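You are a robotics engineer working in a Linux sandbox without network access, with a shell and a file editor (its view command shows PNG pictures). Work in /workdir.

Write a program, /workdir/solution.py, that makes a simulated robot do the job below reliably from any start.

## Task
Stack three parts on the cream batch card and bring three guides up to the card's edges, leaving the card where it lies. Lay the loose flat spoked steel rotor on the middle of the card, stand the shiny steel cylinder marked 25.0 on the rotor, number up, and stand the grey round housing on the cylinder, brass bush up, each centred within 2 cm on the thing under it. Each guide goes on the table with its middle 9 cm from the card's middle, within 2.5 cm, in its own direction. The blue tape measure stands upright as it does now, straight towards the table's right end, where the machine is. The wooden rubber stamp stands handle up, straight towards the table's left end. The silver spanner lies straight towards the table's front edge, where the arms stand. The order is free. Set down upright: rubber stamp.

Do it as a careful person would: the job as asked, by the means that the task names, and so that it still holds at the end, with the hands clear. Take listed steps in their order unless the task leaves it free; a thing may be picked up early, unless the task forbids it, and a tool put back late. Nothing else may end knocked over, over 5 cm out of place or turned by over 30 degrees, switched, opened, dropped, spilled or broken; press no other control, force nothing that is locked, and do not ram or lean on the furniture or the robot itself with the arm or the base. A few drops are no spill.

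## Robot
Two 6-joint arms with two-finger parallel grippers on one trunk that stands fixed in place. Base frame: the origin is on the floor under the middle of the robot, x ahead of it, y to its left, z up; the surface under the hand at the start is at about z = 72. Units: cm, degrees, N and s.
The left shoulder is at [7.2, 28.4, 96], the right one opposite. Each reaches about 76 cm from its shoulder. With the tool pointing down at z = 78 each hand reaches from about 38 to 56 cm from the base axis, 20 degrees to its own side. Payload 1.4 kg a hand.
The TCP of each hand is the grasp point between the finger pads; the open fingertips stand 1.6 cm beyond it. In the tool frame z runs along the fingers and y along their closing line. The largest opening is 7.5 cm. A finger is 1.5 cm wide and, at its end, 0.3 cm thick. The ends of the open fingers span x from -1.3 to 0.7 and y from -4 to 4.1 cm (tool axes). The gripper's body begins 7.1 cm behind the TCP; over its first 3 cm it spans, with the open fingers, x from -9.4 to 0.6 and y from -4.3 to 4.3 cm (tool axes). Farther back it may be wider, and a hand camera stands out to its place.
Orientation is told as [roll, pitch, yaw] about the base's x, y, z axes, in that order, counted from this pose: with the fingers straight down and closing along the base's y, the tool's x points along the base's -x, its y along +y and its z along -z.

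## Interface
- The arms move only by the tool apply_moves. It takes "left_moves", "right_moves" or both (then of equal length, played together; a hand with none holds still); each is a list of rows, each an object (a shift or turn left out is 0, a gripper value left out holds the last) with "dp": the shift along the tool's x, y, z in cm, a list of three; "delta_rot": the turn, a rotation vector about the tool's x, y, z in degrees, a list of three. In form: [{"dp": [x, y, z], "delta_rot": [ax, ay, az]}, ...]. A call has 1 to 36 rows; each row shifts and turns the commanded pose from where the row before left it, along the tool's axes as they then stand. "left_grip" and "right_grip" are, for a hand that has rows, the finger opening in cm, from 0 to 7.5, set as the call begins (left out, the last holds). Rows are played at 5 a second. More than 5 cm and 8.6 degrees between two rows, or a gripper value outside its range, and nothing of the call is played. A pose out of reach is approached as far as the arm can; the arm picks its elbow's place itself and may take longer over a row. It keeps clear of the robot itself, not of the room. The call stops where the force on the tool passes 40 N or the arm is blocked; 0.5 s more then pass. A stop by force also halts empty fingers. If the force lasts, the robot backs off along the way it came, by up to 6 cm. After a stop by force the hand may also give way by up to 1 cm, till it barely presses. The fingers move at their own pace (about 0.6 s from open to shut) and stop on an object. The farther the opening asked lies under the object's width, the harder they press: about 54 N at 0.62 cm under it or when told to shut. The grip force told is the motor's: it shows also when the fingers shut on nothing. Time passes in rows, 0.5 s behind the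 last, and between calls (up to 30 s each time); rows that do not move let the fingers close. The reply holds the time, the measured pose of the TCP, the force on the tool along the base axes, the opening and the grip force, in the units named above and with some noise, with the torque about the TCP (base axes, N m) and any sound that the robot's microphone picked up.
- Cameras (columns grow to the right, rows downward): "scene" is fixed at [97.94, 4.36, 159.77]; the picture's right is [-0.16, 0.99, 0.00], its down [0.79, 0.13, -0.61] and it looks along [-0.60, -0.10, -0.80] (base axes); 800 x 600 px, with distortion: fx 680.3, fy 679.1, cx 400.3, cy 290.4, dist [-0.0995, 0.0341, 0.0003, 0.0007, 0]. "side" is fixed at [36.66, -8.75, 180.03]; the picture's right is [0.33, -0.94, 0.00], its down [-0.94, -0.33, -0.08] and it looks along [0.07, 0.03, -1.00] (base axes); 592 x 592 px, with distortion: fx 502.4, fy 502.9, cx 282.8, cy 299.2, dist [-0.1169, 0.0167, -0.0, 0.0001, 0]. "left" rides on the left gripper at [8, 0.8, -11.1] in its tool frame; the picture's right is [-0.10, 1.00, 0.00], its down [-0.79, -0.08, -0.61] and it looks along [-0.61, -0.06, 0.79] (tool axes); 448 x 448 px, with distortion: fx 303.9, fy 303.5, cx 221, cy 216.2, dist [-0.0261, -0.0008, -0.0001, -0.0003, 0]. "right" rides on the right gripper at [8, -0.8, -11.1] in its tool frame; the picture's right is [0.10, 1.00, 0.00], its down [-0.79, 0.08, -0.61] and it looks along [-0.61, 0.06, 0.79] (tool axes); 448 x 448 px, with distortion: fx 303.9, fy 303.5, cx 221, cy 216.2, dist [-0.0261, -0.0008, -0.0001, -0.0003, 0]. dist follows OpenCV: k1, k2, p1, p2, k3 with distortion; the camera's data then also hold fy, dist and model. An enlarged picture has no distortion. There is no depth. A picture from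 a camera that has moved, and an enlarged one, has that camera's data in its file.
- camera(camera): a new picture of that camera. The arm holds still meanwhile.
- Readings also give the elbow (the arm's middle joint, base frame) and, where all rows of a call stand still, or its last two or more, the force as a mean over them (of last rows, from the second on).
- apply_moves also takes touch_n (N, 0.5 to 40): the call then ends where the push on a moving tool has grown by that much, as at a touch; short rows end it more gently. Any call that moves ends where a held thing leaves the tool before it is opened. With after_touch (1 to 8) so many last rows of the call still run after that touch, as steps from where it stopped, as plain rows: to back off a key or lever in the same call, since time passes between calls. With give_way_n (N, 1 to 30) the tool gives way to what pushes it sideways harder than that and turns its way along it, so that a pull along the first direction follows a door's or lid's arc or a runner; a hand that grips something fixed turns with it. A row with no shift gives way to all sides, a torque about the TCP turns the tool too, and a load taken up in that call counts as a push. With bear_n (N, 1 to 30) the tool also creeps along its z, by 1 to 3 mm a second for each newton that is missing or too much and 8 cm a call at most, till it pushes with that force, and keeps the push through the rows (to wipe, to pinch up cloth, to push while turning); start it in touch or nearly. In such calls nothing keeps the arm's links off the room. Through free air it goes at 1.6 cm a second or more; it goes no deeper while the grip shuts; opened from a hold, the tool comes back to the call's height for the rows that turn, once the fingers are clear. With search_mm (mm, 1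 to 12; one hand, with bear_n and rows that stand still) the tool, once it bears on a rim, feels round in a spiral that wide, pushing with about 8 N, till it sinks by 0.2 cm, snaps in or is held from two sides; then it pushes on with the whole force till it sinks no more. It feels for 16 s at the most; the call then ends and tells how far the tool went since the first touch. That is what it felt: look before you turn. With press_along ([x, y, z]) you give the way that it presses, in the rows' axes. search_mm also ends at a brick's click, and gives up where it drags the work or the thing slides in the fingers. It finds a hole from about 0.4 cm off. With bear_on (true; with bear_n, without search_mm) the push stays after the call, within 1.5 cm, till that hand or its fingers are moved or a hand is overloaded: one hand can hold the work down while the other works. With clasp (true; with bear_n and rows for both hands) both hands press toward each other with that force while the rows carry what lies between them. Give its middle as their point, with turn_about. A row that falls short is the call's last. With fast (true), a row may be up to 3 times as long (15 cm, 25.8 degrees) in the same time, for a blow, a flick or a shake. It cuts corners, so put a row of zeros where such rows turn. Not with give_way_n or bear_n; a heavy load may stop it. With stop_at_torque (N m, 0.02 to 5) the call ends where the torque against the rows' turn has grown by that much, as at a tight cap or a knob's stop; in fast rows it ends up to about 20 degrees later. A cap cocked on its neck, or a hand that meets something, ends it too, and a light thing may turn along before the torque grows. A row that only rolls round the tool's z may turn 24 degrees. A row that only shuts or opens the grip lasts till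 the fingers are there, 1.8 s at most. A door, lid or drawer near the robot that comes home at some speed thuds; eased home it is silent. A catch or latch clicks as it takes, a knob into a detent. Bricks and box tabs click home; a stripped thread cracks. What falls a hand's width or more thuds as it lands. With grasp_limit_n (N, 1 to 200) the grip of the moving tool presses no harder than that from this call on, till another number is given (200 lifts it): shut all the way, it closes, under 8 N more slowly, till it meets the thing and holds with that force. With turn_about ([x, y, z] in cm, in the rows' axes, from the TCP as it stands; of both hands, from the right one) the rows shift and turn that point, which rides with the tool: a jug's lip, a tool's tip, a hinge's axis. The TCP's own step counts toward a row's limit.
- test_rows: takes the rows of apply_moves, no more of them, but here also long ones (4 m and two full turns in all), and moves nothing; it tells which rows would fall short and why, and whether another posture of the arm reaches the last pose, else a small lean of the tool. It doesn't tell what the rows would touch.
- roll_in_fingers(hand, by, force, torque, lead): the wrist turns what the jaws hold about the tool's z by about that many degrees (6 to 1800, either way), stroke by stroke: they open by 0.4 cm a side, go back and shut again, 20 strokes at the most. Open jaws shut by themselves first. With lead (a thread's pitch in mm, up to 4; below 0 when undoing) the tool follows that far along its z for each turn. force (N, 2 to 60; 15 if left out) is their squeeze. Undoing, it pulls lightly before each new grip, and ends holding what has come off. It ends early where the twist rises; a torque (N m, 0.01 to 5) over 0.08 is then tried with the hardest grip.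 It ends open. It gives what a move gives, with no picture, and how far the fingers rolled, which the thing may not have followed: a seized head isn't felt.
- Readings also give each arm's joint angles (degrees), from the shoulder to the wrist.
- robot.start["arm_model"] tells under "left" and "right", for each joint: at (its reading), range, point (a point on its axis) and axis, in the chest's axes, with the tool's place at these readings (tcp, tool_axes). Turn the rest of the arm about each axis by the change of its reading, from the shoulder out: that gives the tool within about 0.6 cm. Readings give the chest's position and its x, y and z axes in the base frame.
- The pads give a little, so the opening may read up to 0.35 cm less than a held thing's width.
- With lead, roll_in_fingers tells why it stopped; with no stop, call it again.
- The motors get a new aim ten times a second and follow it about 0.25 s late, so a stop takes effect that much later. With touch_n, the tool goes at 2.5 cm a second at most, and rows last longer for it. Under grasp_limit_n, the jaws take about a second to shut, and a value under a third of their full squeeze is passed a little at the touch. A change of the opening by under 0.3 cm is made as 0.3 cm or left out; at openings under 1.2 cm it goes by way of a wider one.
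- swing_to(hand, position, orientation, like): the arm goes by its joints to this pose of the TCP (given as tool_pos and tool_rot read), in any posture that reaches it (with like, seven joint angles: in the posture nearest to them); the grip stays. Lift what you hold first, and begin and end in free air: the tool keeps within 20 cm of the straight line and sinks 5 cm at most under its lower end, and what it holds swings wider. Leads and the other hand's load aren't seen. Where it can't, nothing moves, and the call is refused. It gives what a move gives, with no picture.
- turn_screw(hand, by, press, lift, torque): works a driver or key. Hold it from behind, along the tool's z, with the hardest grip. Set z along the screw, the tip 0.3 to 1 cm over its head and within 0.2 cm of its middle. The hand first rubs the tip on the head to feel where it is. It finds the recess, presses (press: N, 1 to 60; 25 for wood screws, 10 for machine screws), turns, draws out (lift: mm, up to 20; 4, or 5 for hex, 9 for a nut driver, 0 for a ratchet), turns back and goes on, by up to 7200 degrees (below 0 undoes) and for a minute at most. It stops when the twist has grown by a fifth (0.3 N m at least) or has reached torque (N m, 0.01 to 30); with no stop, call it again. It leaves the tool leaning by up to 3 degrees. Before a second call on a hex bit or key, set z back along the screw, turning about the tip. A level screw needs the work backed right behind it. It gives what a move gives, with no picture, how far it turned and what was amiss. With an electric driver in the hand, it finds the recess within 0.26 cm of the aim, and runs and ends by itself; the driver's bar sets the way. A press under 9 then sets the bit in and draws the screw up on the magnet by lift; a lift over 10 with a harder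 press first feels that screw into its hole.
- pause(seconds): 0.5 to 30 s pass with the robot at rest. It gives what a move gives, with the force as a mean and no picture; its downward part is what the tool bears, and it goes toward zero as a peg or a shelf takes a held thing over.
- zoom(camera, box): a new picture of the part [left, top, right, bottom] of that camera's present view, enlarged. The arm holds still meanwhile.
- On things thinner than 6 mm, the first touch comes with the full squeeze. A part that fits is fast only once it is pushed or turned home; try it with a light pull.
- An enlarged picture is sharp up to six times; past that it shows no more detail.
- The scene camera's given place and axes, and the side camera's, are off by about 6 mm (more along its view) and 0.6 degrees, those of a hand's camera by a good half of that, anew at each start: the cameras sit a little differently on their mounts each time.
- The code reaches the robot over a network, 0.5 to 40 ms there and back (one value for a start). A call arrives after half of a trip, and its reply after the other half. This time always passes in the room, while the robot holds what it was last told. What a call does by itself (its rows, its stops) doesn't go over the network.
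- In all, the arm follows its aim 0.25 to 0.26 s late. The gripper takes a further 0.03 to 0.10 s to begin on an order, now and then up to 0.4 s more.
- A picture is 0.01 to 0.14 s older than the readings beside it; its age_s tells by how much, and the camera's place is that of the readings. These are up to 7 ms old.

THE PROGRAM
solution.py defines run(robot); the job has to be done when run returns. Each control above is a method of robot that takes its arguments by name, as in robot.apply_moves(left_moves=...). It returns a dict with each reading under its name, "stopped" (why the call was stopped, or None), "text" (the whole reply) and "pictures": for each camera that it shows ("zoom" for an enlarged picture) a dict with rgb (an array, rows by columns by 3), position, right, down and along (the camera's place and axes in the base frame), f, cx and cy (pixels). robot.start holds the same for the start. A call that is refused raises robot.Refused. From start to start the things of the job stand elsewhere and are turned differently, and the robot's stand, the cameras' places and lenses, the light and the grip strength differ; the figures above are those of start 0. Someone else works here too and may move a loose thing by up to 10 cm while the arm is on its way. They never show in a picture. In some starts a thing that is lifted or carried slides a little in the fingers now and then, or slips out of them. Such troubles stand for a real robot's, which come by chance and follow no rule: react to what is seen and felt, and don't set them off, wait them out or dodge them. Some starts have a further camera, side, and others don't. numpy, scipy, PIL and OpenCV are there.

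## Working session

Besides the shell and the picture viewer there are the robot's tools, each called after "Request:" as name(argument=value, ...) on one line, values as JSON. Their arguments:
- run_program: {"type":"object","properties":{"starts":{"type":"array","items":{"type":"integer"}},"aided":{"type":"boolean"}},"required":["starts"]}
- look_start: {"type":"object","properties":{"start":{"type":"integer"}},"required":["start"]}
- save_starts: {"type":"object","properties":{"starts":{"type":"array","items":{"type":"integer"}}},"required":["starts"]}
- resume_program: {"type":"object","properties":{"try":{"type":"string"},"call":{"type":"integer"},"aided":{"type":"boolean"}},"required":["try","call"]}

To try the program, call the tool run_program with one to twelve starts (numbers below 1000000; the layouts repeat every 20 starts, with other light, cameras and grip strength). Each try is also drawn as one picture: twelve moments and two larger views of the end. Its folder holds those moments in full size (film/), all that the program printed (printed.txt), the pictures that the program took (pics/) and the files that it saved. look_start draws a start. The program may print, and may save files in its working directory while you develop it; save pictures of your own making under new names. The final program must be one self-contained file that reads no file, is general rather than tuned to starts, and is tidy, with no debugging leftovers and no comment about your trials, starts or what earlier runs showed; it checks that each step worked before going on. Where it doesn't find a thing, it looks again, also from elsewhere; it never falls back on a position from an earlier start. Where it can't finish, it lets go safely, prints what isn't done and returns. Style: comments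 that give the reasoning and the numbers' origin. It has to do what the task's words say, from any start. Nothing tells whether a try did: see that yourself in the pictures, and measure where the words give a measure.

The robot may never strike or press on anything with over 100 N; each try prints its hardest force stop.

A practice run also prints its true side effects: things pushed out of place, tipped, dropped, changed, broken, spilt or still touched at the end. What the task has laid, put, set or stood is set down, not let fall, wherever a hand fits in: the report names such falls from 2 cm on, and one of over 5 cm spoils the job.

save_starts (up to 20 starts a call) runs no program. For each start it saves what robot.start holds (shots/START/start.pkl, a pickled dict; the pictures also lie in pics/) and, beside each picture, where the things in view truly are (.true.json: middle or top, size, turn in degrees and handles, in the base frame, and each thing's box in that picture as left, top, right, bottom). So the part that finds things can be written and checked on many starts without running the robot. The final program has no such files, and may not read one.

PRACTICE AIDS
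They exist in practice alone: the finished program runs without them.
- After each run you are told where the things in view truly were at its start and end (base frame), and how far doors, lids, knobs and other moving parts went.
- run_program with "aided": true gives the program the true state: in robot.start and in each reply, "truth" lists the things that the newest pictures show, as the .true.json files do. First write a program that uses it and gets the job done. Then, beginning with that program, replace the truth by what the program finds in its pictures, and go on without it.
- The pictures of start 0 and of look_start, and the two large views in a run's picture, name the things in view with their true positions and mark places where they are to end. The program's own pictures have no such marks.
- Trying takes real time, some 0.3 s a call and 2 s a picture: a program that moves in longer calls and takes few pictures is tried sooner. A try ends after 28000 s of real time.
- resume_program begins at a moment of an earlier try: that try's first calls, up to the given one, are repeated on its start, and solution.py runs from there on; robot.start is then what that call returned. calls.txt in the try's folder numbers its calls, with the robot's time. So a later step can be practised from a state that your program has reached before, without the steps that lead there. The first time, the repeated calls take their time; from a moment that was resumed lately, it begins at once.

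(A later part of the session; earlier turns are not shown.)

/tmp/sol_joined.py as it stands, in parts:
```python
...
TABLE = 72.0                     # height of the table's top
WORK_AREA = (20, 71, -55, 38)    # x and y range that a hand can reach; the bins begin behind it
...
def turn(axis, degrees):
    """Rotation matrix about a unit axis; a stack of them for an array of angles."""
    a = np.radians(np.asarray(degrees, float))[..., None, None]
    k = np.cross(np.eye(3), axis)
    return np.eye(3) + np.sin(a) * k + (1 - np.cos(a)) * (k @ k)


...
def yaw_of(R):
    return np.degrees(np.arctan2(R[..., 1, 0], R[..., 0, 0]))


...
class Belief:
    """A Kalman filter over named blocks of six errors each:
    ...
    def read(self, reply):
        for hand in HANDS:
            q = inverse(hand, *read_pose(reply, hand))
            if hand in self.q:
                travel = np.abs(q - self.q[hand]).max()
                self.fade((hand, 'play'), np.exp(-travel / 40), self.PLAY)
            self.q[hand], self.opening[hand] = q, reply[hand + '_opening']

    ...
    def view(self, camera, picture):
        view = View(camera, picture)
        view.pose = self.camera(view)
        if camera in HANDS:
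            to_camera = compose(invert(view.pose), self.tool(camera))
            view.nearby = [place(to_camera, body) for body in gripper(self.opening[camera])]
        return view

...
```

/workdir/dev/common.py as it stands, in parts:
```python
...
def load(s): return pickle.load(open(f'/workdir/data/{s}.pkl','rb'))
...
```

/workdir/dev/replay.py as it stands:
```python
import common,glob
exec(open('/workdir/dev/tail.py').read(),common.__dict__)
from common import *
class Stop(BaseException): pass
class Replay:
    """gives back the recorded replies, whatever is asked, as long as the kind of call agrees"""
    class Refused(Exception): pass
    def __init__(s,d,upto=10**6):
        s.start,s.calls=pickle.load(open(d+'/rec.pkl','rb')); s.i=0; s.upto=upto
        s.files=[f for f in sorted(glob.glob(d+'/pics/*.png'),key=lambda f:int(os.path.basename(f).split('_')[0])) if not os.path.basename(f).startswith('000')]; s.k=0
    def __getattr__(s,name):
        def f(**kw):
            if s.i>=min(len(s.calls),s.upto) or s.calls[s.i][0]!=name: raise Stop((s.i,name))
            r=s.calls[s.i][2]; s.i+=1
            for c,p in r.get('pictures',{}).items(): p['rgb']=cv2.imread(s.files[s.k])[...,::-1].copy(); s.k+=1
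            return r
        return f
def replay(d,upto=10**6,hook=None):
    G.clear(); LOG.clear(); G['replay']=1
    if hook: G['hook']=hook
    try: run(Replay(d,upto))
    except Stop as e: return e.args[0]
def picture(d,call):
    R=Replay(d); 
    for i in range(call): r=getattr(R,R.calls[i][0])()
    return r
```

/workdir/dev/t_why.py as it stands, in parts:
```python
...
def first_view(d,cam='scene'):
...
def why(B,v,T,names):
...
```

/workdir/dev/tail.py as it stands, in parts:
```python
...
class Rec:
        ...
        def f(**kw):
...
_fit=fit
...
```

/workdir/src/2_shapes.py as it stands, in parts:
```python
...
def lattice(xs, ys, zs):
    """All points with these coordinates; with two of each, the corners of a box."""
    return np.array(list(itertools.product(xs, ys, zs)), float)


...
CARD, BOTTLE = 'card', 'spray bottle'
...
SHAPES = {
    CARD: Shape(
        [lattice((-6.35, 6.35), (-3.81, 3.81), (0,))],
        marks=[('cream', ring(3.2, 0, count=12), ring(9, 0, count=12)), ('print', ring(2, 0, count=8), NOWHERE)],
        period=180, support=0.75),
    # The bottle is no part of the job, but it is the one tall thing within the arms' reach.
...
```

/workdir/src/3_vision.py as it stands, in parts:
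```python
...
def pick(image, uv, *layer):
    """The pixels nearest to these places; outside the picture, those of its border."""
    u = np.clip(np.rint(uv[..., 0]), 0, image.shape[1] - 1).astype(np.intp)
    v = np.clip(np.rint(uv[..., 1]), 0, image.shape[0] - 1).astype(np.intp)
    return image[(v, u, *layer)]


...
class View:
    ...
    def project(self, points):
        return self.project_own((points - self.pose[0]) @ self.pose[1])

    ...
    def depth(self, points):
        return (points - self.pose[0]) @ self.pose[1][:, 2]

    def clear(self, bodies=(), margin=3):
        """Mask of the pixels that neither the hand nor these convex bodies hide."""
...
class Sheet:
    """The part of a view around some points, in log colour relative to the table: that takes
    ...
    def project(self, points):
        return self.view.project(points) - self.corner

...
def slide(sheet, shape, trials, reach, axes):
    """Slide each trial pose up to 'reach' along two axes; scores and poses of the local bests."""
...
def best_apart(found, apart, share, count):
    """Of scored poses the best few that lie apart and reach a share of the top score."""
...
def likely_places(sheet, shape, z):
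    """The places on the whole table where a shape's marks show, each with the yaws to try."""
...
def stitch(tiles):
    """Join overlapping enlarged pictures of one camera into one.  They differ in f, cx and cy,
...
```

```bash
cd /workdir/dev; python3 t_why.py ../runs/010_start3 scene card; cp /tmp/o.png /tmp/o1.png; python3 -c "
from t_why import *
G['rec']=type('R',(),dict(calls=[],last={'time':0},truth={}))
d=load(30); B=Belief(); B.read(d['r']); why(B,B.view('scene',stitch(d['scene_tiles'])),d['T'],[BOTTLE])
cv2.imwrite('/tmp/o.png',np.vstack([cv2.imread('/tmp/o1.png'),cv2.imread('/tmp/o.png')])[330:])
B,v,T=first_view('../runs/010_start3'); sh=SHAPES[CARD]; clear=v.clear()
x0,x1,y0,y1=WORK_AREA; room=lattice(np.arange(x0-6,x1+7,3),np.arange(y0-6,y1+7,3),(TABLE,TABLE+sh.height)); room=room[pick(clear,v.project(room))]
S=Sheet(v,room,np.percentile(v.depth(room),35),clear); L=likely_places(S,sh,TABLE); print([p[:2] for p,_ in L],T['batch card']['centre'])
found=[r for p,yaws in L for r in slide(S,sh,[(p,turn(Z,y)) for y in yaws],3.4,np.eye(3)[:2])]
for pose in best_apart(found,2,.6,5): f=common._fit(v,sh,pose,np.diag([.4,.4,.15,1,1,2.7])**2,clear); print(pose[0].round(1),yaw_of(pose[1]).round(),[round(s,2) for s,q in found if q is pose],round(f.support,2),round(f.marks,2))
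"
```

```text
card s0.82 m0.63 True [('cream', 0.96, 0.5), ('print', 0.91, 0.0)] likely 5 nearest (1, np.float64(2.3))
spray bottle s0.64 m0.92 True [('brass', 0.99, 0.12)] likely 5 nearest (0, np.float64(0.7))
[array([ 53. , -37.5]), array([65.5, -5.5]), array([34., -6.]), array([34.5, -9.5]), array([ 55.5, -36.5])] [66.3, -7.3, 72.0]
[ 53.1 -37.3  72. ] 0.0 [np.float64(0.56)] 0.48 0.85
[34.3 -6.7 72. ] 93.0 [np.float64(0.39)] 0.32 0.76
[ 55.1 -35.7  72. ] 46.0 [np.float64(0.39)] 0.29 0.63
[ 49.8 -37.1  72. ] 0.0 [np.float64(0.38)] 0.51 0.5
[ 56.4 -37.3  72. ] 0.0 [np.float64(0.38)] 0.39 0.61
```

View /tmp/o.png

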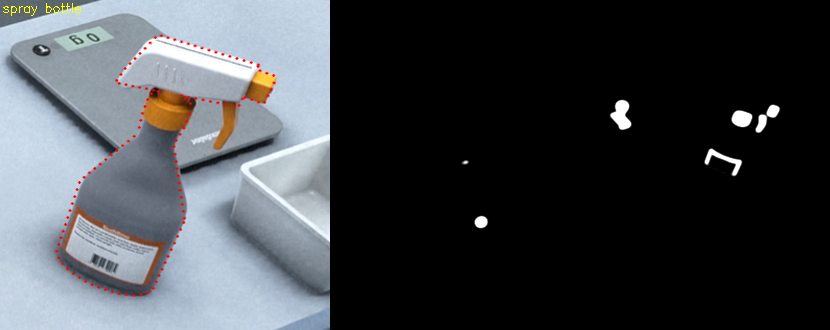

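```bash
cd /workdir && ls && wc -l src/*.py dev/*.py && cat build.sh && cat src/1_base.py
```

```text
__pycache__
build.sh
data
dev
pics
runs
shots
solution.py
src
start0
   148 src/1_base.py
   149 src/2_shapes.py
   353 src/3_vision.py
   249 src/4_belief.py
   228 src/5_plan.py
   446 src/6_job.py
    47 dev/cal.py
    35 dev/cal2.py
     8 dev/cat.py
    19 dev/common.py
    23 dev/fric.py
    31 dev/geo.py
    17 dev/geo2.py
    14 dev/lag.py
    77 dev/lib0.py
    14 dev/mont.py
    19 dev/p_cal.py
    23 dev/p_data.py
    22 dev/p_fric.py
    14 dev/p_shape.py
    26 dev/replay.py
    20 dev/shape.py
     5 dev/sub.py
    12 dev/summ.py
    14 dev/t.py
    19 dev/t_cal.py
    16 dev/t_dbg.py
    24 dev/t_find.py
    32 dev/t_fing.py
    53 dev/t_opt.py
    44 dev/t_plan.py
    19 dev/t_search.py
     8 dev/t_shape.py
    28 dev/t_why.py
    90 dev/tail.py
  2346 total
#!/bin/bash
cd /workdir; cat src/[0-9]*.py > solution.py; [ "$1" = final ] || cat dev/tail.py >> solution.py; python3 -m py_compile solution.py && echo built $1
"""Stack rotor, cylinder and housing on the batch card and set three guides beside it.

Things are found by fitting their outlines to pictures.  Every fit also feeds one Kalman
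filter, which holds the things' places together with the errors of the cameras and of the
arms' joints, so the hands and the things come to agree within a few millimetres.  Each
move is planned against a model of the hand and of all that stands on the table, and each
step is looked at before the next begins.

Units: cm, degrees, N.  A pose is a pair (position, rotation matrix) in the base frame.
"""
import copy
import itertools
from collections import namedtuple

import cv2
import numpy as np
from scipy.ndimage import map_coordinates, maximum_filter
from scipy.spatial.transform import Rotation, Slerp

TABLE = 72.0                     # height of the table's top
WORK_AREA = (20, 71, -55, 38)    # x and y range that a hand can reach; the bins begin behind it
X, Y, Z = np.eye(3)


# ---------------------------------------------------------------- geometry

def unit(v):
    return v / (np.linalg.norm(v, axis=-1, keepdims=True) + 1e-12)


def turn(axis, degrees):
    """Rotation matrix about a unit axis; a stack of them for an array of angles."""
    a = np.radians(np.asarray(degrees, float))[..., None, None]
    k = np.cross(np.eye(3), axis)
    return np.eye(3) + np.sin(a) * k + (1 - np.cos(a)) * (k @ k)


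def spin(vector):
    """Rotation matrix of a rotation vector in degrees."""
    return cv2.Rodrigues(np.radians(np.asarray(vector, float)))[0]


def spin_of(R):
    return Rotation.from_matrix(R).as_rotvec(degrees=True)


def yaw_of(R):
    return np.degrees(np.arctan2(R[..., 1, 0], R[..., 0, 0]))


def wrap(degrees, period=360):
    return (degrees + period / 2) % period - period / 2


def place(pose, points):
    """Points given in the axes of a pose, or of a stack of poses, in the outer frame."""
    moved = points @ np.swapaxes(pose[1], -1, -2)
    return moved + (pose[0][..., None, :] if points.ndim > 1 else pose[0])


def compose(a, b):
    return a[0] + a[1] @ b[0], a[1] @ b[1]


def invert(pose):
    return -pose[1].T @ pose[0], pose[1].T


def shifted(pose, by):
    """A pose moved by by[:3] and turned about its own origin by by[3:], both in base axes."""
    return pose[0] + by[:3], spin(by[3:]) @ pose[1]


def raised(pose, height):
    return pose[0] + height * Z, pose[1]


def difference(a, b):
    """The shift and turn that take pose b to pose a."""
    return np.r_[a[0] - b[0], spin_of(a[1] @ b[1].T)]


# ---------------------------------------------------------------- arm kinematics
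# The lengths are the distances between the joints' axes in robot.start["arm_model"].
# Joint angles here: heading, shoulder, elbow, wrist pitch, wrist swing, roll; elbow, swing
# and roll are 0 when straight.

HANDS = ('right', 'left')
FOOT = {'right': np.array([6., -30, 96]), 'left': np.array([6., 30, 96])}
SHOULDER_OUT, UPPER_ARM, FOREARM, WRIST_LINK = 2.0, 26.4, 25.22, 7.37
WRIST = np.array([-4.4, 0, -16.66])    # where the swing and roll axes meet, in tool axes
DOWN = np.diag([-1., 1, -1])           # the tool's axes at roll, pitch and yaw 0
# The model's ranges less 5 degrees.  The elbow stays 16 degrees bent: that costs 0.5 cm of
# reach and keeps it off the stretched pose, where friction would govern it.
JOINT_LOW = np.array([-100, -60, 16, -69, -80, -113])
JOINT_HIGH = np.array([100, 110, 156, 97, 80, 113])


def chain(hand, q):
    """Shoulder, elbow, wrist pitch joint and wrist, and the axes of the link between the last
    two, for one set of joint angles or a stack."""
    R = turn(Z, q[..., 0])
    points = [FOOT[hand] + SHOULDER_OUT * R[..., 0]]
    for joint, length in ((1, UPPER_ARM), (2, FOREARM), (3, WRIST_LINK)):
        R = R @ turn(Y, q[..., joint])
        points.append(points[-1] + length * R[..., 2])
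    return points, R


def forward(hand, q):
    """The tool's pose at these joint angles."""
    points, R = chain(hand, q)
    R = R @ turn(X, -q[..., 4]) @ turn(Z, q[..., 5])
    return points[-1] - R @ WRIST, R


def inverse(hand, p, R):
    """Joint angles, elbow up, for one tool pose or a stack.  Out of reach gives elbow 0."""
    wrist = p + R @ WRIST - FOOT[hand]
    heading = np.arctan2(wrist[..., 1], wrist[..., 0])
    R = turn(Z, -np.degrees(heading)) @ R
    swing = np.arcsin(np.clip(R[..., 1, 2], -1, 1))
    pitch = np.arctan2(R[..., 0, 2], R[..., 2, 2]) % (2 * np.pi)
    roll = np.arctan2(R[..., 1, 0], R[..., 1, 1])
    out = np.hypot(wrist[..., 0], wrist[..., 1]) - SHOULDER_OUT - WRIST_LINK * np.sin(pitch)
    up = wrist[..., 2] - WRIST_LINK * np.cos(pitch)
    cosine = (out ** 2 + up ** 2 - UPPER_ARM ** 2 - FOREARM ** 2) / (2 * UPPER_ARM * FOREARM)
    elbow = np.arccos(np.clip(cosine, -1, 1))
    shoulder = np.arctan2(out, up) - np.arctan2(FOREARM * np.sin(elbow),
                                                UPPER_ARM + FOREARM * np.cos(elbow))
    return np.degrees(np.stack([heading, shoulder, elbow, pitch - shoulder - elbow, swing, roll], -1))


def joint_margin(q):
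    """Degrees to the nearest joint's limit; below 0 the pose cannot be used."""
    return np.minimum(q - JOINT_LOW, JOINT_HIGH - q).min(-1)


def aimed(heading, tilt, bank=0):
    """Tool axes: fingers down, tilted forward about their closing line, the whole then banked
    sideways and turned to a heading.  The hand's camera trails behind the heading."""
    return turn(Z, heading) @ turn(X, bank) @ turn(Y, -tilt) @ DOWN


def read_pose(reply, hand):
    R = Rotation.from_euler('xyz', reply[hand + '_tool_rot'], degrees=True).as_matrix()
    return np.array(reply[hand + '_tool_pos'], float), R @ DOWN
```

```bash
cd /workdir && cat src/2_*.py src/3_vision.py
```

```text
# ---------------------------------------------------------------- shapes
# Sizes were measured in enlarged pictures.  A convex body is given by its corners.  A thing's
# origin is the middle of its foot, and its x axis runs along its length.

def ring(radius, z, x=0.0, count=32):
    a = np.linspace(0, 2 * np.pi, count, endpoint=False)
    return np.c_[x + radius * np.cos(a), radius * np.sin(a), np.full(count, float(z))]


def lathe(*levels, x=0.0, count=32):
    """Corners of a round body, from (radius, z) pairs."""
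    return np.vstack([ring(radius, z, x, count) for radius, z in levels])


def lattice(xs, ys, zs):
    """All points with these coordinates; with two of each, the corners of a box."""
    return np.array(list(itertools.product(xs, ys, zs)), float)


def slab(profile, half_width):
    """Corners of a body with this (x, z) profile."""
    return np.array([(x, y, z) for x, z in profile for y in (-half_width, half_width)])


def plate(plan, low, high):
    """Corners of a body with this (x, y) plan."""
    return np.array([(x, y, z) for x, y in plan for z in (low, high)])


def tape_profile(inset):
    arc = [((3.53 - inset) * np.cos(a), 3.25 + (3.53 - inset) * np.sin(a))
           for a in np.radians(range(10, 171, 16))]
    return arc + [(side * (x - inset), z) for side in (-1, 1) for x, z in ((3.58, 0.4), (3.35, inset))]


class Shape:
    """parts:   convex bodies; together they give the outline and the room taken.
    inlays:  faces and bodies whose rims show as edges within that outline.
    marks:   (cue, points, points around): the cue shows on the former and not on the latter.
    period:  the turn after which the thing stands the same; 0 for a round one.
    support: the share of its edges that a picture must show for it to count as seen.
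    lopsided: half a turn changes its looks, so it is fitted both ways round."""

    def __init__(self, parts, inlays=(), marks=(), period=0, support=0.6, lopsided=False):
        self.parts, self.inlays, self.marks = parts, inlays, marks
        self.period, self.support = period, support
        self.ways = [self]
        if lopsided:
            parts, inlays = ([body * [-1, -1, 1] for body in bodies] for bodies in (parts, inlays))
            self.ways.append(Shape(parts, inlays, marks, period, support))
        self.corners = np.vstack(parts)
        self.box = lattice(*zip(self.corners.min(0), self.corners.max(0)))
        self.middle = self.box.mean(0)
        self.height = self.corners[:, 2].max()
        self.radius = np.hypot(self.corners[:, 0], self.corners[:, 1]).max()


ROTOR, CYLINDER, HOUSING = STACK = 'rotor', 'cylinder', 'housing'
TAPE, STAMP, SPANNER = GUIDES = 'tape measure', 'rubber stamp', 'spanner'
CARD, BOTTLE = 'card', 'spray bottle'
UNDER = {CYLINDER: ROTOR, HOUSING: CYLINDER}

KNOB = lathe(*[(1.57 * np.cos(a), 6.18 + 1.57 * np.sin(a)) for a in np.linspace(-0.6, 1.4, 9)], (0.95, 4.15))
SHAFT = np.linspace(-7.5, 7.5, 9)
OVAL = [1, 0.64, 1]
NOWHERE = np.zeros((0, 3))

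SHAPES = {
    CARD: Shape(
        [lattice((-6.35, 6.35), (-3.81, 3.81), (0,))],
        marks=[('cream', ring(3.2, 0, count=12), ring(9, 0, count=12)), ('print', ring(2, 0, count=8), NOWHERE)],
        period=180, support=0.75),
    # The bottle is no part of the job, but it is the one tall thing within the arms' reach.
    BOTTLE: Shape(
        [np.vstack([lathe((4.1, 0), (4.2, 7.6), (3.1, 10)) * OVAL, ring(1.3, 14.1)]),
         lathe((1.3, 14.1), (1.55, 16), (1.55, 17.6)),
         slab([(-4.0, 18.4), (-2.6, 22.1), (4.4, 22.4), (4.4, 20)], 1.1),
         lattice((4.4, 5.8), (-0.75, 0.75), (20.7, 22.2))],
        marks=[('brass', ring(1.2, 16.3, count=8), lathe((2.5, 9), (5, 13), count=8))],
        period=360, support=0.5),
    HOUSING: Shape(
        [lathe((2.38, 0), (2.38, 2.1)), lathe((1.03, 2.1), (1.03, 2.93))],
        [ring(2.38, 2.1), lathe((1.03, 2.3), (1.03, 2.93))],
        [('brass', ring(0.75, 2.6, count=8), ring(2.3, 1.5, count=8)),
         ('busy', ring(0.6, 2.9, count=8), ring(5, 1, count=12))]),
    STAMP: Shape(
        [np.vstack([lattice((-3.05, 3.05), (-1.38, 1.38), (0.05, 1.63)),
                    lattice((-2.8, 2.8), (-1.15, 1.15), (1.86,))]),
         lathe((0.75, 1.86), (0.75, 4.2)), KNOB],
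        marks=[('warm', np.vstack([ring(0.5, z, count=3) for z in (1, 3, 5, 6.5)]), ring(6, 4, count=12))],
        period=180),
    TAPE: Shape(
        [np.vstack([slab(tape_profile(0), 1.31), slab(tape_profile(0.27), 1.58)])],
        marks=[('dark', lathe((1, 1.8), (1, 3.3), (1, 4.8), count=4), NOWHERE),
               ('near blue', lathe((1.5, 3), (1.5, 5), count=6), ring(8, 3, count=12))],
        period=180),
    ROTOR: Shape(
        [lathe((2.7, 0), (2.7, 0.85)), lathe((1.05, 0.85), (1.05, 1.2))],
        [ring(2.7, 0.85), ring(2.22, 0.85), lathe((1.05, 0.6), (1.05, 1.2))],
        [('dark', ring(0.7, 1.0, count=8), ring(3.8, 0.4, count=12)),
         ('busy', ring(1.7, 0.6, count=16), ring(4.4, 0.4, count=12))]),
    CYLINDER: Shape(
        [lathe((2.38, 0), (2.38, 2.5))],
        [ring(2.38, 2.5)],
        [('busy', lathe((0.3, 2.5), (0.8, 2.5), count=6), ring(4.6, 1.2, count=12)),
         ('plain', ring(1.8, 2.5, count=16), NOWHERE),
         ('no brass', ring(0.75, 2.7, count=8), NOWHERE)]),
    SPANNER: Shape(
        [plate([(-6.8, -0.58), (-6.8, 0.58), (6.1, 0.74), (6.1, -0.74)], 0.25, 0.58),
         lathe((1.05, 0), (1.05, 0.9), x=-7.62),
         plate([(5.9, 0), (6.3, 1.0), (6.85, 0.62), (6.85, -0.6), (6.3, -1.0)], 0.05, 0.6),
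         plate([(6.3, 1.0), (6.8, 1.35), (7.4, 1.46), (7.9, 1.35), (8.3, 1.02), (6.7, 0.58)], 0.05, 0.6),
         plate([(6.3, -1.0), (6.8, -1.35), (7.4, -1.46), (8.2, -1.2), (8.7, -0.45), (6.7, -0.8)], 0.05, 0.6)],
        [ring(0.72, 0.9, x=-7.62)],
        [('busy', lattice(SHAFT, (-0.5, 0.5), (0.5,)), lattice(SHAFT[2:-2], (-3.2, 3.2), (0.3,))),
         ('busy', lattice((-8, -7, 7, 8), (-0.8, 0.8), (0.5,)), lattice((-11, 11), (-1, 1), (0.3,)))],
        period=180, support=0.55, lopsided=True),
}

# Sections through a finger in tool axes: z, x from, x to, thickness at the camera's side.
FINGER = [(1.6, -0.58, 0.53, 0.28), (-1.28, -2.65, 0.67, 0.68), (-4.5, -4.7, 0.67, 2.02)]
FINGERTIP = lattice(FINGER[0][1:3], (0,), FINGER[0][:1])
PLATFORM = lattice((-10, 16.5), (-43, 43), (78, 85.5))      # the beam that carries the arms


def fingers(opening):
    """The fingers' blades in tool axes; the first two bodies are their ends."""
    sections = [np.array([(x0, 0, z), (x1, 0, z), (x1, thick, z), (x0, 0.3, z)]) + opening / 2 * Y
                for z, x0, x1, thick in FINGER]
    return [np.vstack(pair) * [1, side, 1] for pair in zip(sections, sections[1:]) for side in (-1, 1)]


def gripper(opening):
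    """The fingers' blades and roots, and the palm, in tool axes."""
    root = slab([(0.7, -4.5), (-5, -3.3), (-9.4, -5.5), (-9.4, -7), (0.7, -7)], 1.3) + (opening / 2 + 1.3) * Y
    return fingers(opening) + [root, root * [1, -1, 1], lattice((-9.4, 0.7), (-4.5, 4.5), (-9.5, -5.8))]


def arm_bodies(hand, q, opening):
    """The convex bodies of a hand and its arm, for one set of joint angles or a stack."""
    motor = lathe((3.4, -9), (3.4, -20), x=WRIST[0], count=8)
    stalk = lattice((-1.5, 8), (-1.6, 1.6), (-13, -11.4))
    camera = lattice((7, 10.4), (-2.2, 2.2), (-13.6, -10.3))
    tool, (joints, link) = forward(hand, q), chain(hand, q)
    girth = unit(np.vstack([lattice(*[(-1, 1)] * 3), np.eye(3), -np.eye(3)])) * 4
    rods = [*zip(joints, joints[1:]), (joints[3], joints[3] - 7 * link[..., 0])]    # the last: the swing motor
    return ([place(tool, body) for body in gripper(opening) + [motor, stalk, camera]]
            + [np.concatenate([end[..., None, :] + girth for end in rod], -2) for rod in rods])

# ---------------------------------------------------------------- pictures

def ramp(value, low, high):
    return np.clip((value - low) / (high - low), 0, 1)


def blur(image, sigma):
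    return cv2.GaussianBlur(image, (0, 0), sigma)


def pick(image, uv, *layer):
    """The pixels nearest to these places; outside the picture, those of its border."""
    u = np.clip(np.rint(uv[..., 0]), 0, image.shape[1] - 1).astype(np.intp)
    v = np.clip(np.rint(uv[..., 1]), 0, image.shape[0] - 1).astype(np.intp)
    return image[(v, u, *layer)]


def step_height(xx, xy, yy, nx, ny):
    """From products of gradients, the step across a normal less any step along it."""
    across = xx * (nx * nx) + xy * (2 * nx * ny) + yy * (ny * ny)
    return np.maximum(np.sqrt(np.abs(across)) - 1.2 * np.sqrt(np.abs(xx + yy - across)), 0)


class View:
    """A picture with its camera.  'told' is the camera's pose as the robot tells it, 'pose'
    the best estimate of the true one."""

    def __init__(self, camera, picture):
        self.camera, self.picture, self.rgb = camera, picture, picture['rgb']
        u, _, vt = np.linalg.svd(np.array([picture[k] for k in ('right', 'down', 'along')], float).T)
        self.told = self.pose = np.array(picture['position'], float), u @ vt
        self.focal = np.array([picture['f'], picture.get('fy', picture['f'])], float)
        self.centre = np.array([picture['cx'], picture['cy']], float)
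        self.dist = np.array(picture.get('dist', np.zeros(5)), float)
        self.size = np.array(self.rgb.shape[1::-1])
        self.nearby = []     # convex bodies that ride with the camera, in the camera's axes
        self.table = None

    def project(self, points):
        return self.project_own((points - self.pose[0]) @ self.pose[1])

    def project_own(self, points):
        """Pixels of points given in the camera's axes."""
        # The clipping keeps points far outside the view from folding back into it.
        xy = np.clip(points[..., :2] / np.maximum(points[..., 2:], 0.1), -1.3, 1.3)
        if self.dist.any():      # the tangential terms come to under a quarter pixel
            r2 = (xy ** 2).sum(-1, keepdims=True)
            xy = xy * (1 + r2 * (self.dist[0] + r2 * self.dist[1]))
        return xy * self.focal + self.centre

    def depth(self, points):
        return (points - self.pose[0]) @ self.pose[1][:, 2]

    def clear(self, bodies=(), margin=3):
        """Mask of the pixels that neither the hand nor these convex bodies hide."""
        mask = np.ones(self.rgb.shape[:2], np.uint8)
        ahead = [body for body in bodies if self.depth(body).max() > 0]
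        for uv in [self.project_own(body) for body in self.nearby] + [self.project(body) for body in ahead]:
            cv2.fillConvexPoly(mask, cv2.convexHull(np.rint(uv).astype(np.int32)), 0)
        mask[[0, -1]] = mask[:, [0, -1]] = 0
        return cv2.erode(mask, np.ones((2 * margin + 1,) * 2, np.uint8)) > 0

    def table_colour(self):
        """Log colour of the bare table: the white and the brightness that cues refer to."""
        if self.table is None:
            uv = lattice(np.linspace(0, self.size[0], 60), np.linspace(0, self.size[1], 60), (0,))[:, :2]
            rays = np.c_[(uv - self.centre) / self.focal, np.ones(len(uv))] @ self.pose[1].T
            hit = self.pose[0] + rays * (TABLE - self.pose[0][2]) / np.minimum(rays[:, 2:], -1e-3)
            x0, x1, y0, y1 = WORK_AREA
            on = (hit[:, 0] > x0) & (hit[:, 0] < x1) & (hit[:, 1] > y0) & (hit[:, 1] < y1)
            on &= pick(self.clear(), uv)
            colours = np.log(pick(self.rgb, uv[on] if on.sum() > 50 else uv) + Sheet.BLACK)
            # The floor beside the table is darker, so the darkest third is left out.
            light = colours.mean(1)
            self.table = np.median(colours[light >= np.percentile(light, 35)], axis=0)
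        return self.table


class Sheet:
    """The part of a view around some points, in log colour relative to the table: that takes
    out the exposure and the colour cast.  Filter widths are given in cm at the thing."""

    BLACK = 20.0    # added before the log, so that the grain in black areas makes no edges

    def __init__(self, view, points, depth, clear):
        uv = view.project(points)
        self.view, self.scale = view, view.focal[0] / max(depth, 5)       # pixels per cm
        self.corner = np.clip(uv.min(0) - 8, 0, view.size - 16).astype(int)
        end = np.clip(uv.max(0) + 8, self.corner + 16, view.size).astype(int)
        window = np.s_[self.corner[1]:end[1], self.corner[0]:end[0]]
        self.log = (np.log(view.rgb[window] + self.BLACK) - view.table_colour()).astype(np.float32)
        self.clear = clear[window].copy()
        self.clear[[0, -1]] = self.clear[:, [0, -1]] = False
        # Products of the colour gradients (xx, xy, yy), scaled so that a step of height h gives h squared.
        sigma = self.pixels(0.05)
        smooth = blur(self.log, sigma) * float(sigma * np.sqrt(2 * np.pi) / 8)
        gx, gy = (cv2.Sobel(smooth, cv2.CV_32F, *order) for order in ((1, 0), (0, 1)))
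        self.tensor = (gx * gx).mean(2), (gx * gy).mean(2), (gy * gy).mean(2)
        self.steps, self.cache = np.sqrt(self.tensor[0] + self.tensor[2]), {}

    def project(self, points):
        return self.view.project(points) - self.corner

    def pixels(self, cm):
        return max(0.8, cm * self.scale)

    def edge(self, uv, normal):
        """Height of the step at these pixels."""
        return step_height(*(map_coordinates(layer, [uv[..., 1], uv[..., 0]], order=1, mode='nearest')
                             for layer in self.tensor), normal[..., 0], normal[..., 1])

    def edge_near(self, uv, normal):
        """From 0 to 1, whether a step with about this normal lies within 1 mm of these pixels.
        Steps count alike from a contrast of about 15% on."""
        if 'near' not in self.cache:
            disc = cv2.getStructuringElement(cv2.MORPH_ELLIPSE, (2 * round(0.04 * self.scale) + 1,) * 2)
            heights = (step_height(*self.tensor, float(np.cos(a)), float(np.sin(a)))
                       for a in np.arange(12) * np.pi / 12)
            self.cache['near'] = [blur(cv2.dilate(h / (h + 0.08), disc), 0.06 * self.scale) for h in heights]
            self.cache['near'] = np.dstack(self.cache['near'])
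        direction = np.rint(np.arctan2(normal[:, 1], normal[:, 0]) * 12 / np.pi).astype(int) % 12
        return pick(self.cache['near'], uv, direction)

    def cue(self, name):
        """A map from 0 to 1 of how well each pixel shows a colour or texture.  Each ramp runs
        from what bare table shows to what the thing shows in the poorest light."""
        if name in self.cache:
            return self.cache[name]
        red, green, blue = cv2.split(blur(self.log, self.pixels(0.1)))
        warmth, blueness = red - blue, ramp(blue - (red + green) / 2, 0.15, 0.3)
        if name == 'cream':
            found = ramp(warmth, 0.015, 0.05) * ramp(-warmth, -0.6, -0.45) * ramp(green, -0.45, -0.25)
        elif name == 'warm':
            found = ramp(warmth, 0.2, 0.4)
        elif name == 'brass':       # its top may glare white, but then its side still shows
            found = ramp(blur(ramp(warmth, 0.1, 0.35) * ramp(-blue, 0, 0.2), self.pixels(0.3)), 0.05, 0.3)
        elif name == 'no brass':
            found = 1 - self.cue('brass')
        elif name == 'dark':
            found = np.maximum(ramp(-(red + green) / 2, 0.3, 0.7), blueness)
        elif name == 'near blue':
            box = (int(3 * self.scale) + 1,) * 2
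            found = np.sqrt(ramp(cv2.blur(cv2.blur(blueness, box), box), 0.003, 0.12))
        elif name == 'busy':
            found = ramp(blur(self.steps, self.pixels(0.3)), 0.04, 0.16)
        elif name == 'plain':
            found = 1 - ramp(blur(self.steps, self.pixels(0.08)), 0.04, 0.12)
        else:       # print: some strokes within a few cm
            box = (int(5 * self.scale) + 1,) * 2
            found = ramp(cv2.blur(ramp(self.steps, 0.04, 0.1), box), 0.01, 0.08)
        self.cache[name] = found
        return found

    def mean_cue(self, name, points, hidden=0.0):
        """Mean of a cue over the last axis of points; 'hidden' if none of them can be seen."""
        uv = self.project(points)
        seen = pick(self.clear, uv)
        return ((pick(self.cue(name), uv) * seen).sum(-1) + 0.1 * hidden) / (seen.sum(-1) + 0.1)


def outline(view, shape, pose, count):
    """About 'count' points on the edges that a shape shows in a view, in the shape's own axes,
    with the edges' directions."""
    def project(points):
        return view.project(place(pose, points))

    rims = [body[cv2.convexHull(project(body).astype(np.float32), returnPoints=False)[:, 0]]
            for body in (*shape.parts, *shape.inlays)]
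    start = np.vstack(rims)
    step = np.vstack([np.roll(rim, -1, 0) - rim for rim in rims])
    owner = np.repeat(np.arange(len(rims)), [len(rim) for rim in rims])
    length = np.linalg.norm(project(start + step) - project(start), axis=1) + 1e-9
    ends = np.cumsum(length)
    along = (np.arange(count) + 0.5) * ends[-1] / count
    i = np.searchsorted(ends, along)
    points = start[i] + step[i] * (1 - (ends[i] - along) / length[i])[:, None]
    # A part's rim is no outline where it lies within another part's.
    uv, keep = project(points), np.ones(count, bool)
    for k, rim in enumerate(rims[:len(shape.parts)]):
        corners = project(rim)
        side = np.roll(corners, -1, 0) - corners
        offset = uv[:, None] - corners
        within = (side[:, 0] * offset[..., 1] - side[:, 1] * offset[..., 0] > -1e-6).all(1)
        keep &= ~(within & (owner[i] != k) & (owner[i] < len(shape.parts)))
    keep[0] = True      # never none, even for a shape that is squeezed into the picture's border
    return points[keep], unit(step[i][keep])


def edge_lines(sheet, pose, points, directions):
    """Pixels and unit normals of outline points."""
    uv = sheet.project(place(pose, points))
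    tangent = sheet.project(place(pose, points + 0.01 * directions)) - uv
    return uv, unit(tangent[:, ::-1] * [1, -1])


def mark_shown(sheet, mark, pose, shifts=0, hidden=0.7):
    """How well a mark shows, from 0 to 1; 'hidden' where it cannot be seen."""
    cue, on, off = mark
    return (sheet.mean_cue(cue, place(pose, on) + shifts, hidden)
            * (1 - 0.7 * sheet.mean_cue(cue, place(pose, off) + shifts)))


def slide(sheet, shape, trials, reach, axes):
    """Slide each trial pose up to 'reach' along two axes; scores and poses of the local bests."""
    steps = np.arange(-reach, reach + 0.01, 0.2)       # a step is about the filter's width
    shifts = lattice(steps, steps, (0,))[:, None, :2] @ axes
    found = []
    for trial in trials:
        points, directions = outline(sheet.view, shape, trial, 70)
        normal = edge_lines(sheet, trial, points, directions)[1]
        uv = sheet.project(place(trial, points) + shifts)
        seen = pick(sheet.clear, uv)
        # The 6 keeps a pose from winning with the few points that are left of it at the border
        # of what can be seen.
        score = (sheet.edge_near(uv, normal) * seen).sum(1) / (seen.sum(1) + 6)
        peaks = np.flatnonzero(score == maximum_filter(score.reshape(len(steps), -1), 3).ravel())
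        peaks = peaks[np.argsort(-score[peaks])[:12]]
        marks = np.min([np.ones(len(peaks))] + [mark_shown(sheet, m, trial, shifts[peaks]) for m in shape.marks], 0)
        found += [(score[i] * (0.5 + mark), (trial[0] + shifts[i, 0], trial[1])) for i, mark in zip(peaks, marks)]
    return found


def best_apart(found, apart, share, count):
    """Of scored poses the best few that lie apart and reach a share of the top score."""
    top, kept = max((score for score, _ in found), default=0), []
    for score, pose in sorted(found, key=lambda f: -f[0]):
        if len(kept) == count or score < share * top:
            break
        if all(np.linalg.norm(pose[0] - other[0]) > apart for other in kept):
            kept.append(pose)
    return kept


Fit = namedtuple('Fit', 'pose spread support marks good merit')


def refine(sheet, shape, pose, guess, spread):
    """From 'pose' on, pull a shape's edges onto the picture's, against the pull of the guess."""
    prior = np.linalg.inv(spread)
    for window in (0.4, 0.25, 0.2, 0.15, 0.15):        # cm searched to each side of an edge
        points, directions = outline(sheet.view, shape, pose, 140)
        uv, normal = edge_lines(sheet, pose, points, directions)
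        seen = pick(sheet.clear, uv)
        offsets = np.linspace(-1, 1, 25) * max(window * sheet.scale, 2.0)
        probes = uv[:, None] + offsets[:, None] * normal[:, None]
        height = sheet.edge(probes, normal[:, None]) * pick(sheet.clear, probes)
        # Of the peaks across each edge take a strong one that is near.
        peak = (height >= np.roll(height, 1, 1)) & (height >= np.roll(height, -1, 1))
        peak[:, [0, -1]] = False
        i = (peak * height / (height + 0.1) * (1 - 0.5 * (offsets / offsets[-1]) ** 2)).argmax(1)
        height = np.where(seen & peak.any(1), height[np.arange(len(i)), i], 0)
        miss = offsets[i] / sheet.scale
        slope = np.stack([((sheet.project(place(shifted(pose, 0.01 * d), points)) - uv) * normal).sum(1)
                          for d in np.eye(6)], 1) / (0.01 * sheet.scale)
        # The shapes are true to about 0.5 mm, and neighbouring points share that error:
        # all of them together count as 12 independent ones.
        trust = height / (height + 0.05) * 12 / len(points) / 0.05 ** 2
        step, off = np.zeros(6), difference(pose, guess)
        for _ in range(4):
            weight = trust / (1 + ((miss - slope @ step) / (0.4 * window)) ** 2)
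            information = slope.T @ (slope * weight[:, None]) + prior
            step = np.linalg.solve(information, slope.T @ (weight * miss) - prior @ off)
        pose = shifted(pose, step)
    residual = np.abs(miss - slope @ step)
    support = ((residual < max(0.1, 1.2 / sheet.scale)) * ramp(height, 0.015, 0.04)).sum() / max(seen.sum(), 1)
    marks = min([mark_shown(sheet, mark, pose) for mark in shape.marks], default=1.0)
    surprise = (off + step) @ prior @ (off + step)     # chi square of 6 degrees of freedom
    good = support > shape.support and (marks > 0.15 or support > 0.9) and seen.mean() > 0.25 and surprise < 30
    # Among good fits, crisp edges right under the outline beat the soft ones of a shadow.
    crisp = (height / (height + 0.08) / (1 + (residual / max(0.06, 0.7 / sheet.scale)) ** 2)).sum()
    merit = crisp / (seen.sum() + 6) + 0.2 * marks - surprise / 400
    return Fit(pose, np.linalg.inv(information), support, marks, good, merit)


def fit(view, shape, guess, spread, clear, frame=np.eye(3), rough=True):
    """Fit a shape's edges to a view.  'spread' is the covariance of the guess (shift in cm,
    turn in degrees); the result holds the pose and what is left of that covariance.  The fit
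    is tried along the rows of 'frame' and turned about the last, as far as the spread says."""
    shift = np.sqrt(np.diag(frame @ spread[:3, :3] @ frame.T))
    reach = np.clip(3 * shift[:2].max(), 0.6, 6)
    levels = (0, -1.2 * shift[2], 1.2 * shift[2]) if shift[2] > 0.7 else (0,)
    step = np.degrees(0.4 / shape.radius)               # the far end moves 0.4 cm a step
    turns = np.sqrt(frame[2] @ spread[3:, 3:] @ frame[2])
    steps = min(2.5 * turns, 30) // step if shape.period or frame[2, 2] < 1 else 0
    trials = [(guess[0] + level * frame[2], turn(frame[2], k * step) @ guess[1])
              for level in levels for k in np.arange(-steps, steps + 1)]
    room = np.vstack([place(trial, shape.box) for trial in trials])
    room = np.vstack([room + d for d in (reach + 2.5) * lattice(*[(-1, 1)] * 3)])
    sheet = Sheet(view, room, view.depth(place(guess, shape.middle)), clear)
    fits = [refine(sheet, way, pose, guess, spread) for way in shape.ways for pose in
            (best_apart(slide(sheet, way, trials, reach, frame[:2]), 0.3, 0.75, 4) if rough else [guess])]
    return max(fits, key=lambda f: (f.good, f.merit))


def likely_places(sheet, shape, z):
    """The places on the whole table where a shape's marks show, each with the yaws to try."""
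    x0, x1, y0, y1 = WORK_AREA
    xs, ys = np.arange(x0, x1, 0.5), np.arange(y0, y1, 0.5)
    cells = np.stack([*np.meshgrid(xs, ys, indexing='ij'), np.full((len(xs), len(ys)), z)], -1)[:, :, None]
    cue, on, _ = shape.marks[0]
    off_axis = np.hypot(on[:, 0], on[:, 1])
    alive = sheet.mean_cue(cue, cells + on[off_axis < off_axis.min() + 0.7]) > 0.1
    directed = np.ptp(on[:, 0]) > 2 * np.ptp(on[:, 1])
    yaws = np.arange(0, shape.period, shape.period / 24) if directed else [0]
    scores = np.zeros((len(yaws), len(xs), len(ys)), np.float32)
    for score, yaw in zip(scores, yaws):
        score[alive] = np.prod([mark_shown(sheet, mark, (np.zeros(3), turn(Z, yaw)), cells[alive], 0)
                                for mark in shape.marks], 0)
    score = blur(scores.max(0), 0.7)        # smoothing puts the peak in the middle of a plateau
    peaks = np.argwhere((score == maximum_filter(score, 5)) & (score > max(0.05, 0.15 * score.max())))
    step = np.degrees(0.5 / shape.radius)
    turns = np.arange(-2, 3) * step if directed else np.arange(0, max(shape.period, 1), step)
    peaks = sorted(peaks, key=lambda ij: -score[tuple(ij)])[:max(200 // len(turns), 5)]
    return [(cells[i, j, 0], yaws[scores[:, i, j].argmax()] + turns) for i, j in peaks]


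def search(view, shape, clear, z=TABLE):
    """The best fit of a shape that stands anywhere on the table, or None."""
    x0, x1, y0, y1 = WORK_AREA
    room = lattice(np.arange(x0 - 6, x1 + 7, 3), np.arange(y0 - 6, y1 + 7, 3), (z, z + shape.height))
    room = room[pick(clear, view.project(room)) & (view.depth(room) > 5)]
    if len(room) < 4:
        return None
    sheet = Sheet(view, room, np.percentile(view.depth(room), 35), clear)
    reach = min(0.5 + 0.4 * max(shape.radius, shape.height), 3.4)      # marks place a large thing less well
    found = [result for p, yaws in likely_places(sheet, shape, z)
             for result in slide(sheet, shape, [(p, turn(Z, yaw)) for yaw in yaws], reach, np.eye(3)[:2])]
    spread = np.diag([0.4, 0.4, 0.15, 1, 1, 20 / shape.radius]) ** 2
    fits = [fit(view, shape, pose, spread, clear) for pose in best_apart(found, 2, 0.6, 5)]
    return max((f for f in fits if f.good and f.marks > 0.35), key=lambda f: f.support + 0.3 * f.marks, default=None)


def stitch(tiles):
    """Join overlapping enlarged pictures of one camera into one.  They differ in f, cx and cy,
    and in their exposure, which is evened out where they overlap."""
    f = min(tile['f'] for tile in tiles)
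    spans = [(-np.array([t['cx'], t['cy']]) * f / t['f'], np.array(t['rgb'].shape[1::-1]) * f / t['f'])
             for t in tiles]
    low = np.min([corner for corner, _ in spans], 0)
    size = tuple(int(n) for n in np.max([corner + extent for corner, extent in spans], 0) - low)
    total = np.zeros((size[1], size[0], 4), np.float32)       # weighted colours, and the weight
    for tile, (corner, _) in zip(tiles, spans):
        inside = np.pad(np.ones(np.subtract(tile['rgb'].shape[:2], 2), np.uint8), 1)
        layer = np.dstack([tile['rgb'], cv2.distanceTransform(inside, cv2.DIST_C, 3) + 1e-3])
        affine = np.c_[np.eye(2) * f / tile['f'], corner - low]
        layer = cv2.warpAffine(layer, affine, size, borderMode=cv2.BORDER_REPLICATE)
        both = (layer[..., 3] > 1) & (total[..., 3] > 1)
        if both.any():
            layer[..., :3] *= (total[both, :3] / total[both, 3:]).mean(0) / layer[both, :3].mean(0)
        layer[..., :3] *= layer[..., 3:]
        total += layer
    return dict(tiles[0], rgb=total[..., :3] / total[..., 3:], f=f, cx=-low[0], cy=-low[1])
```

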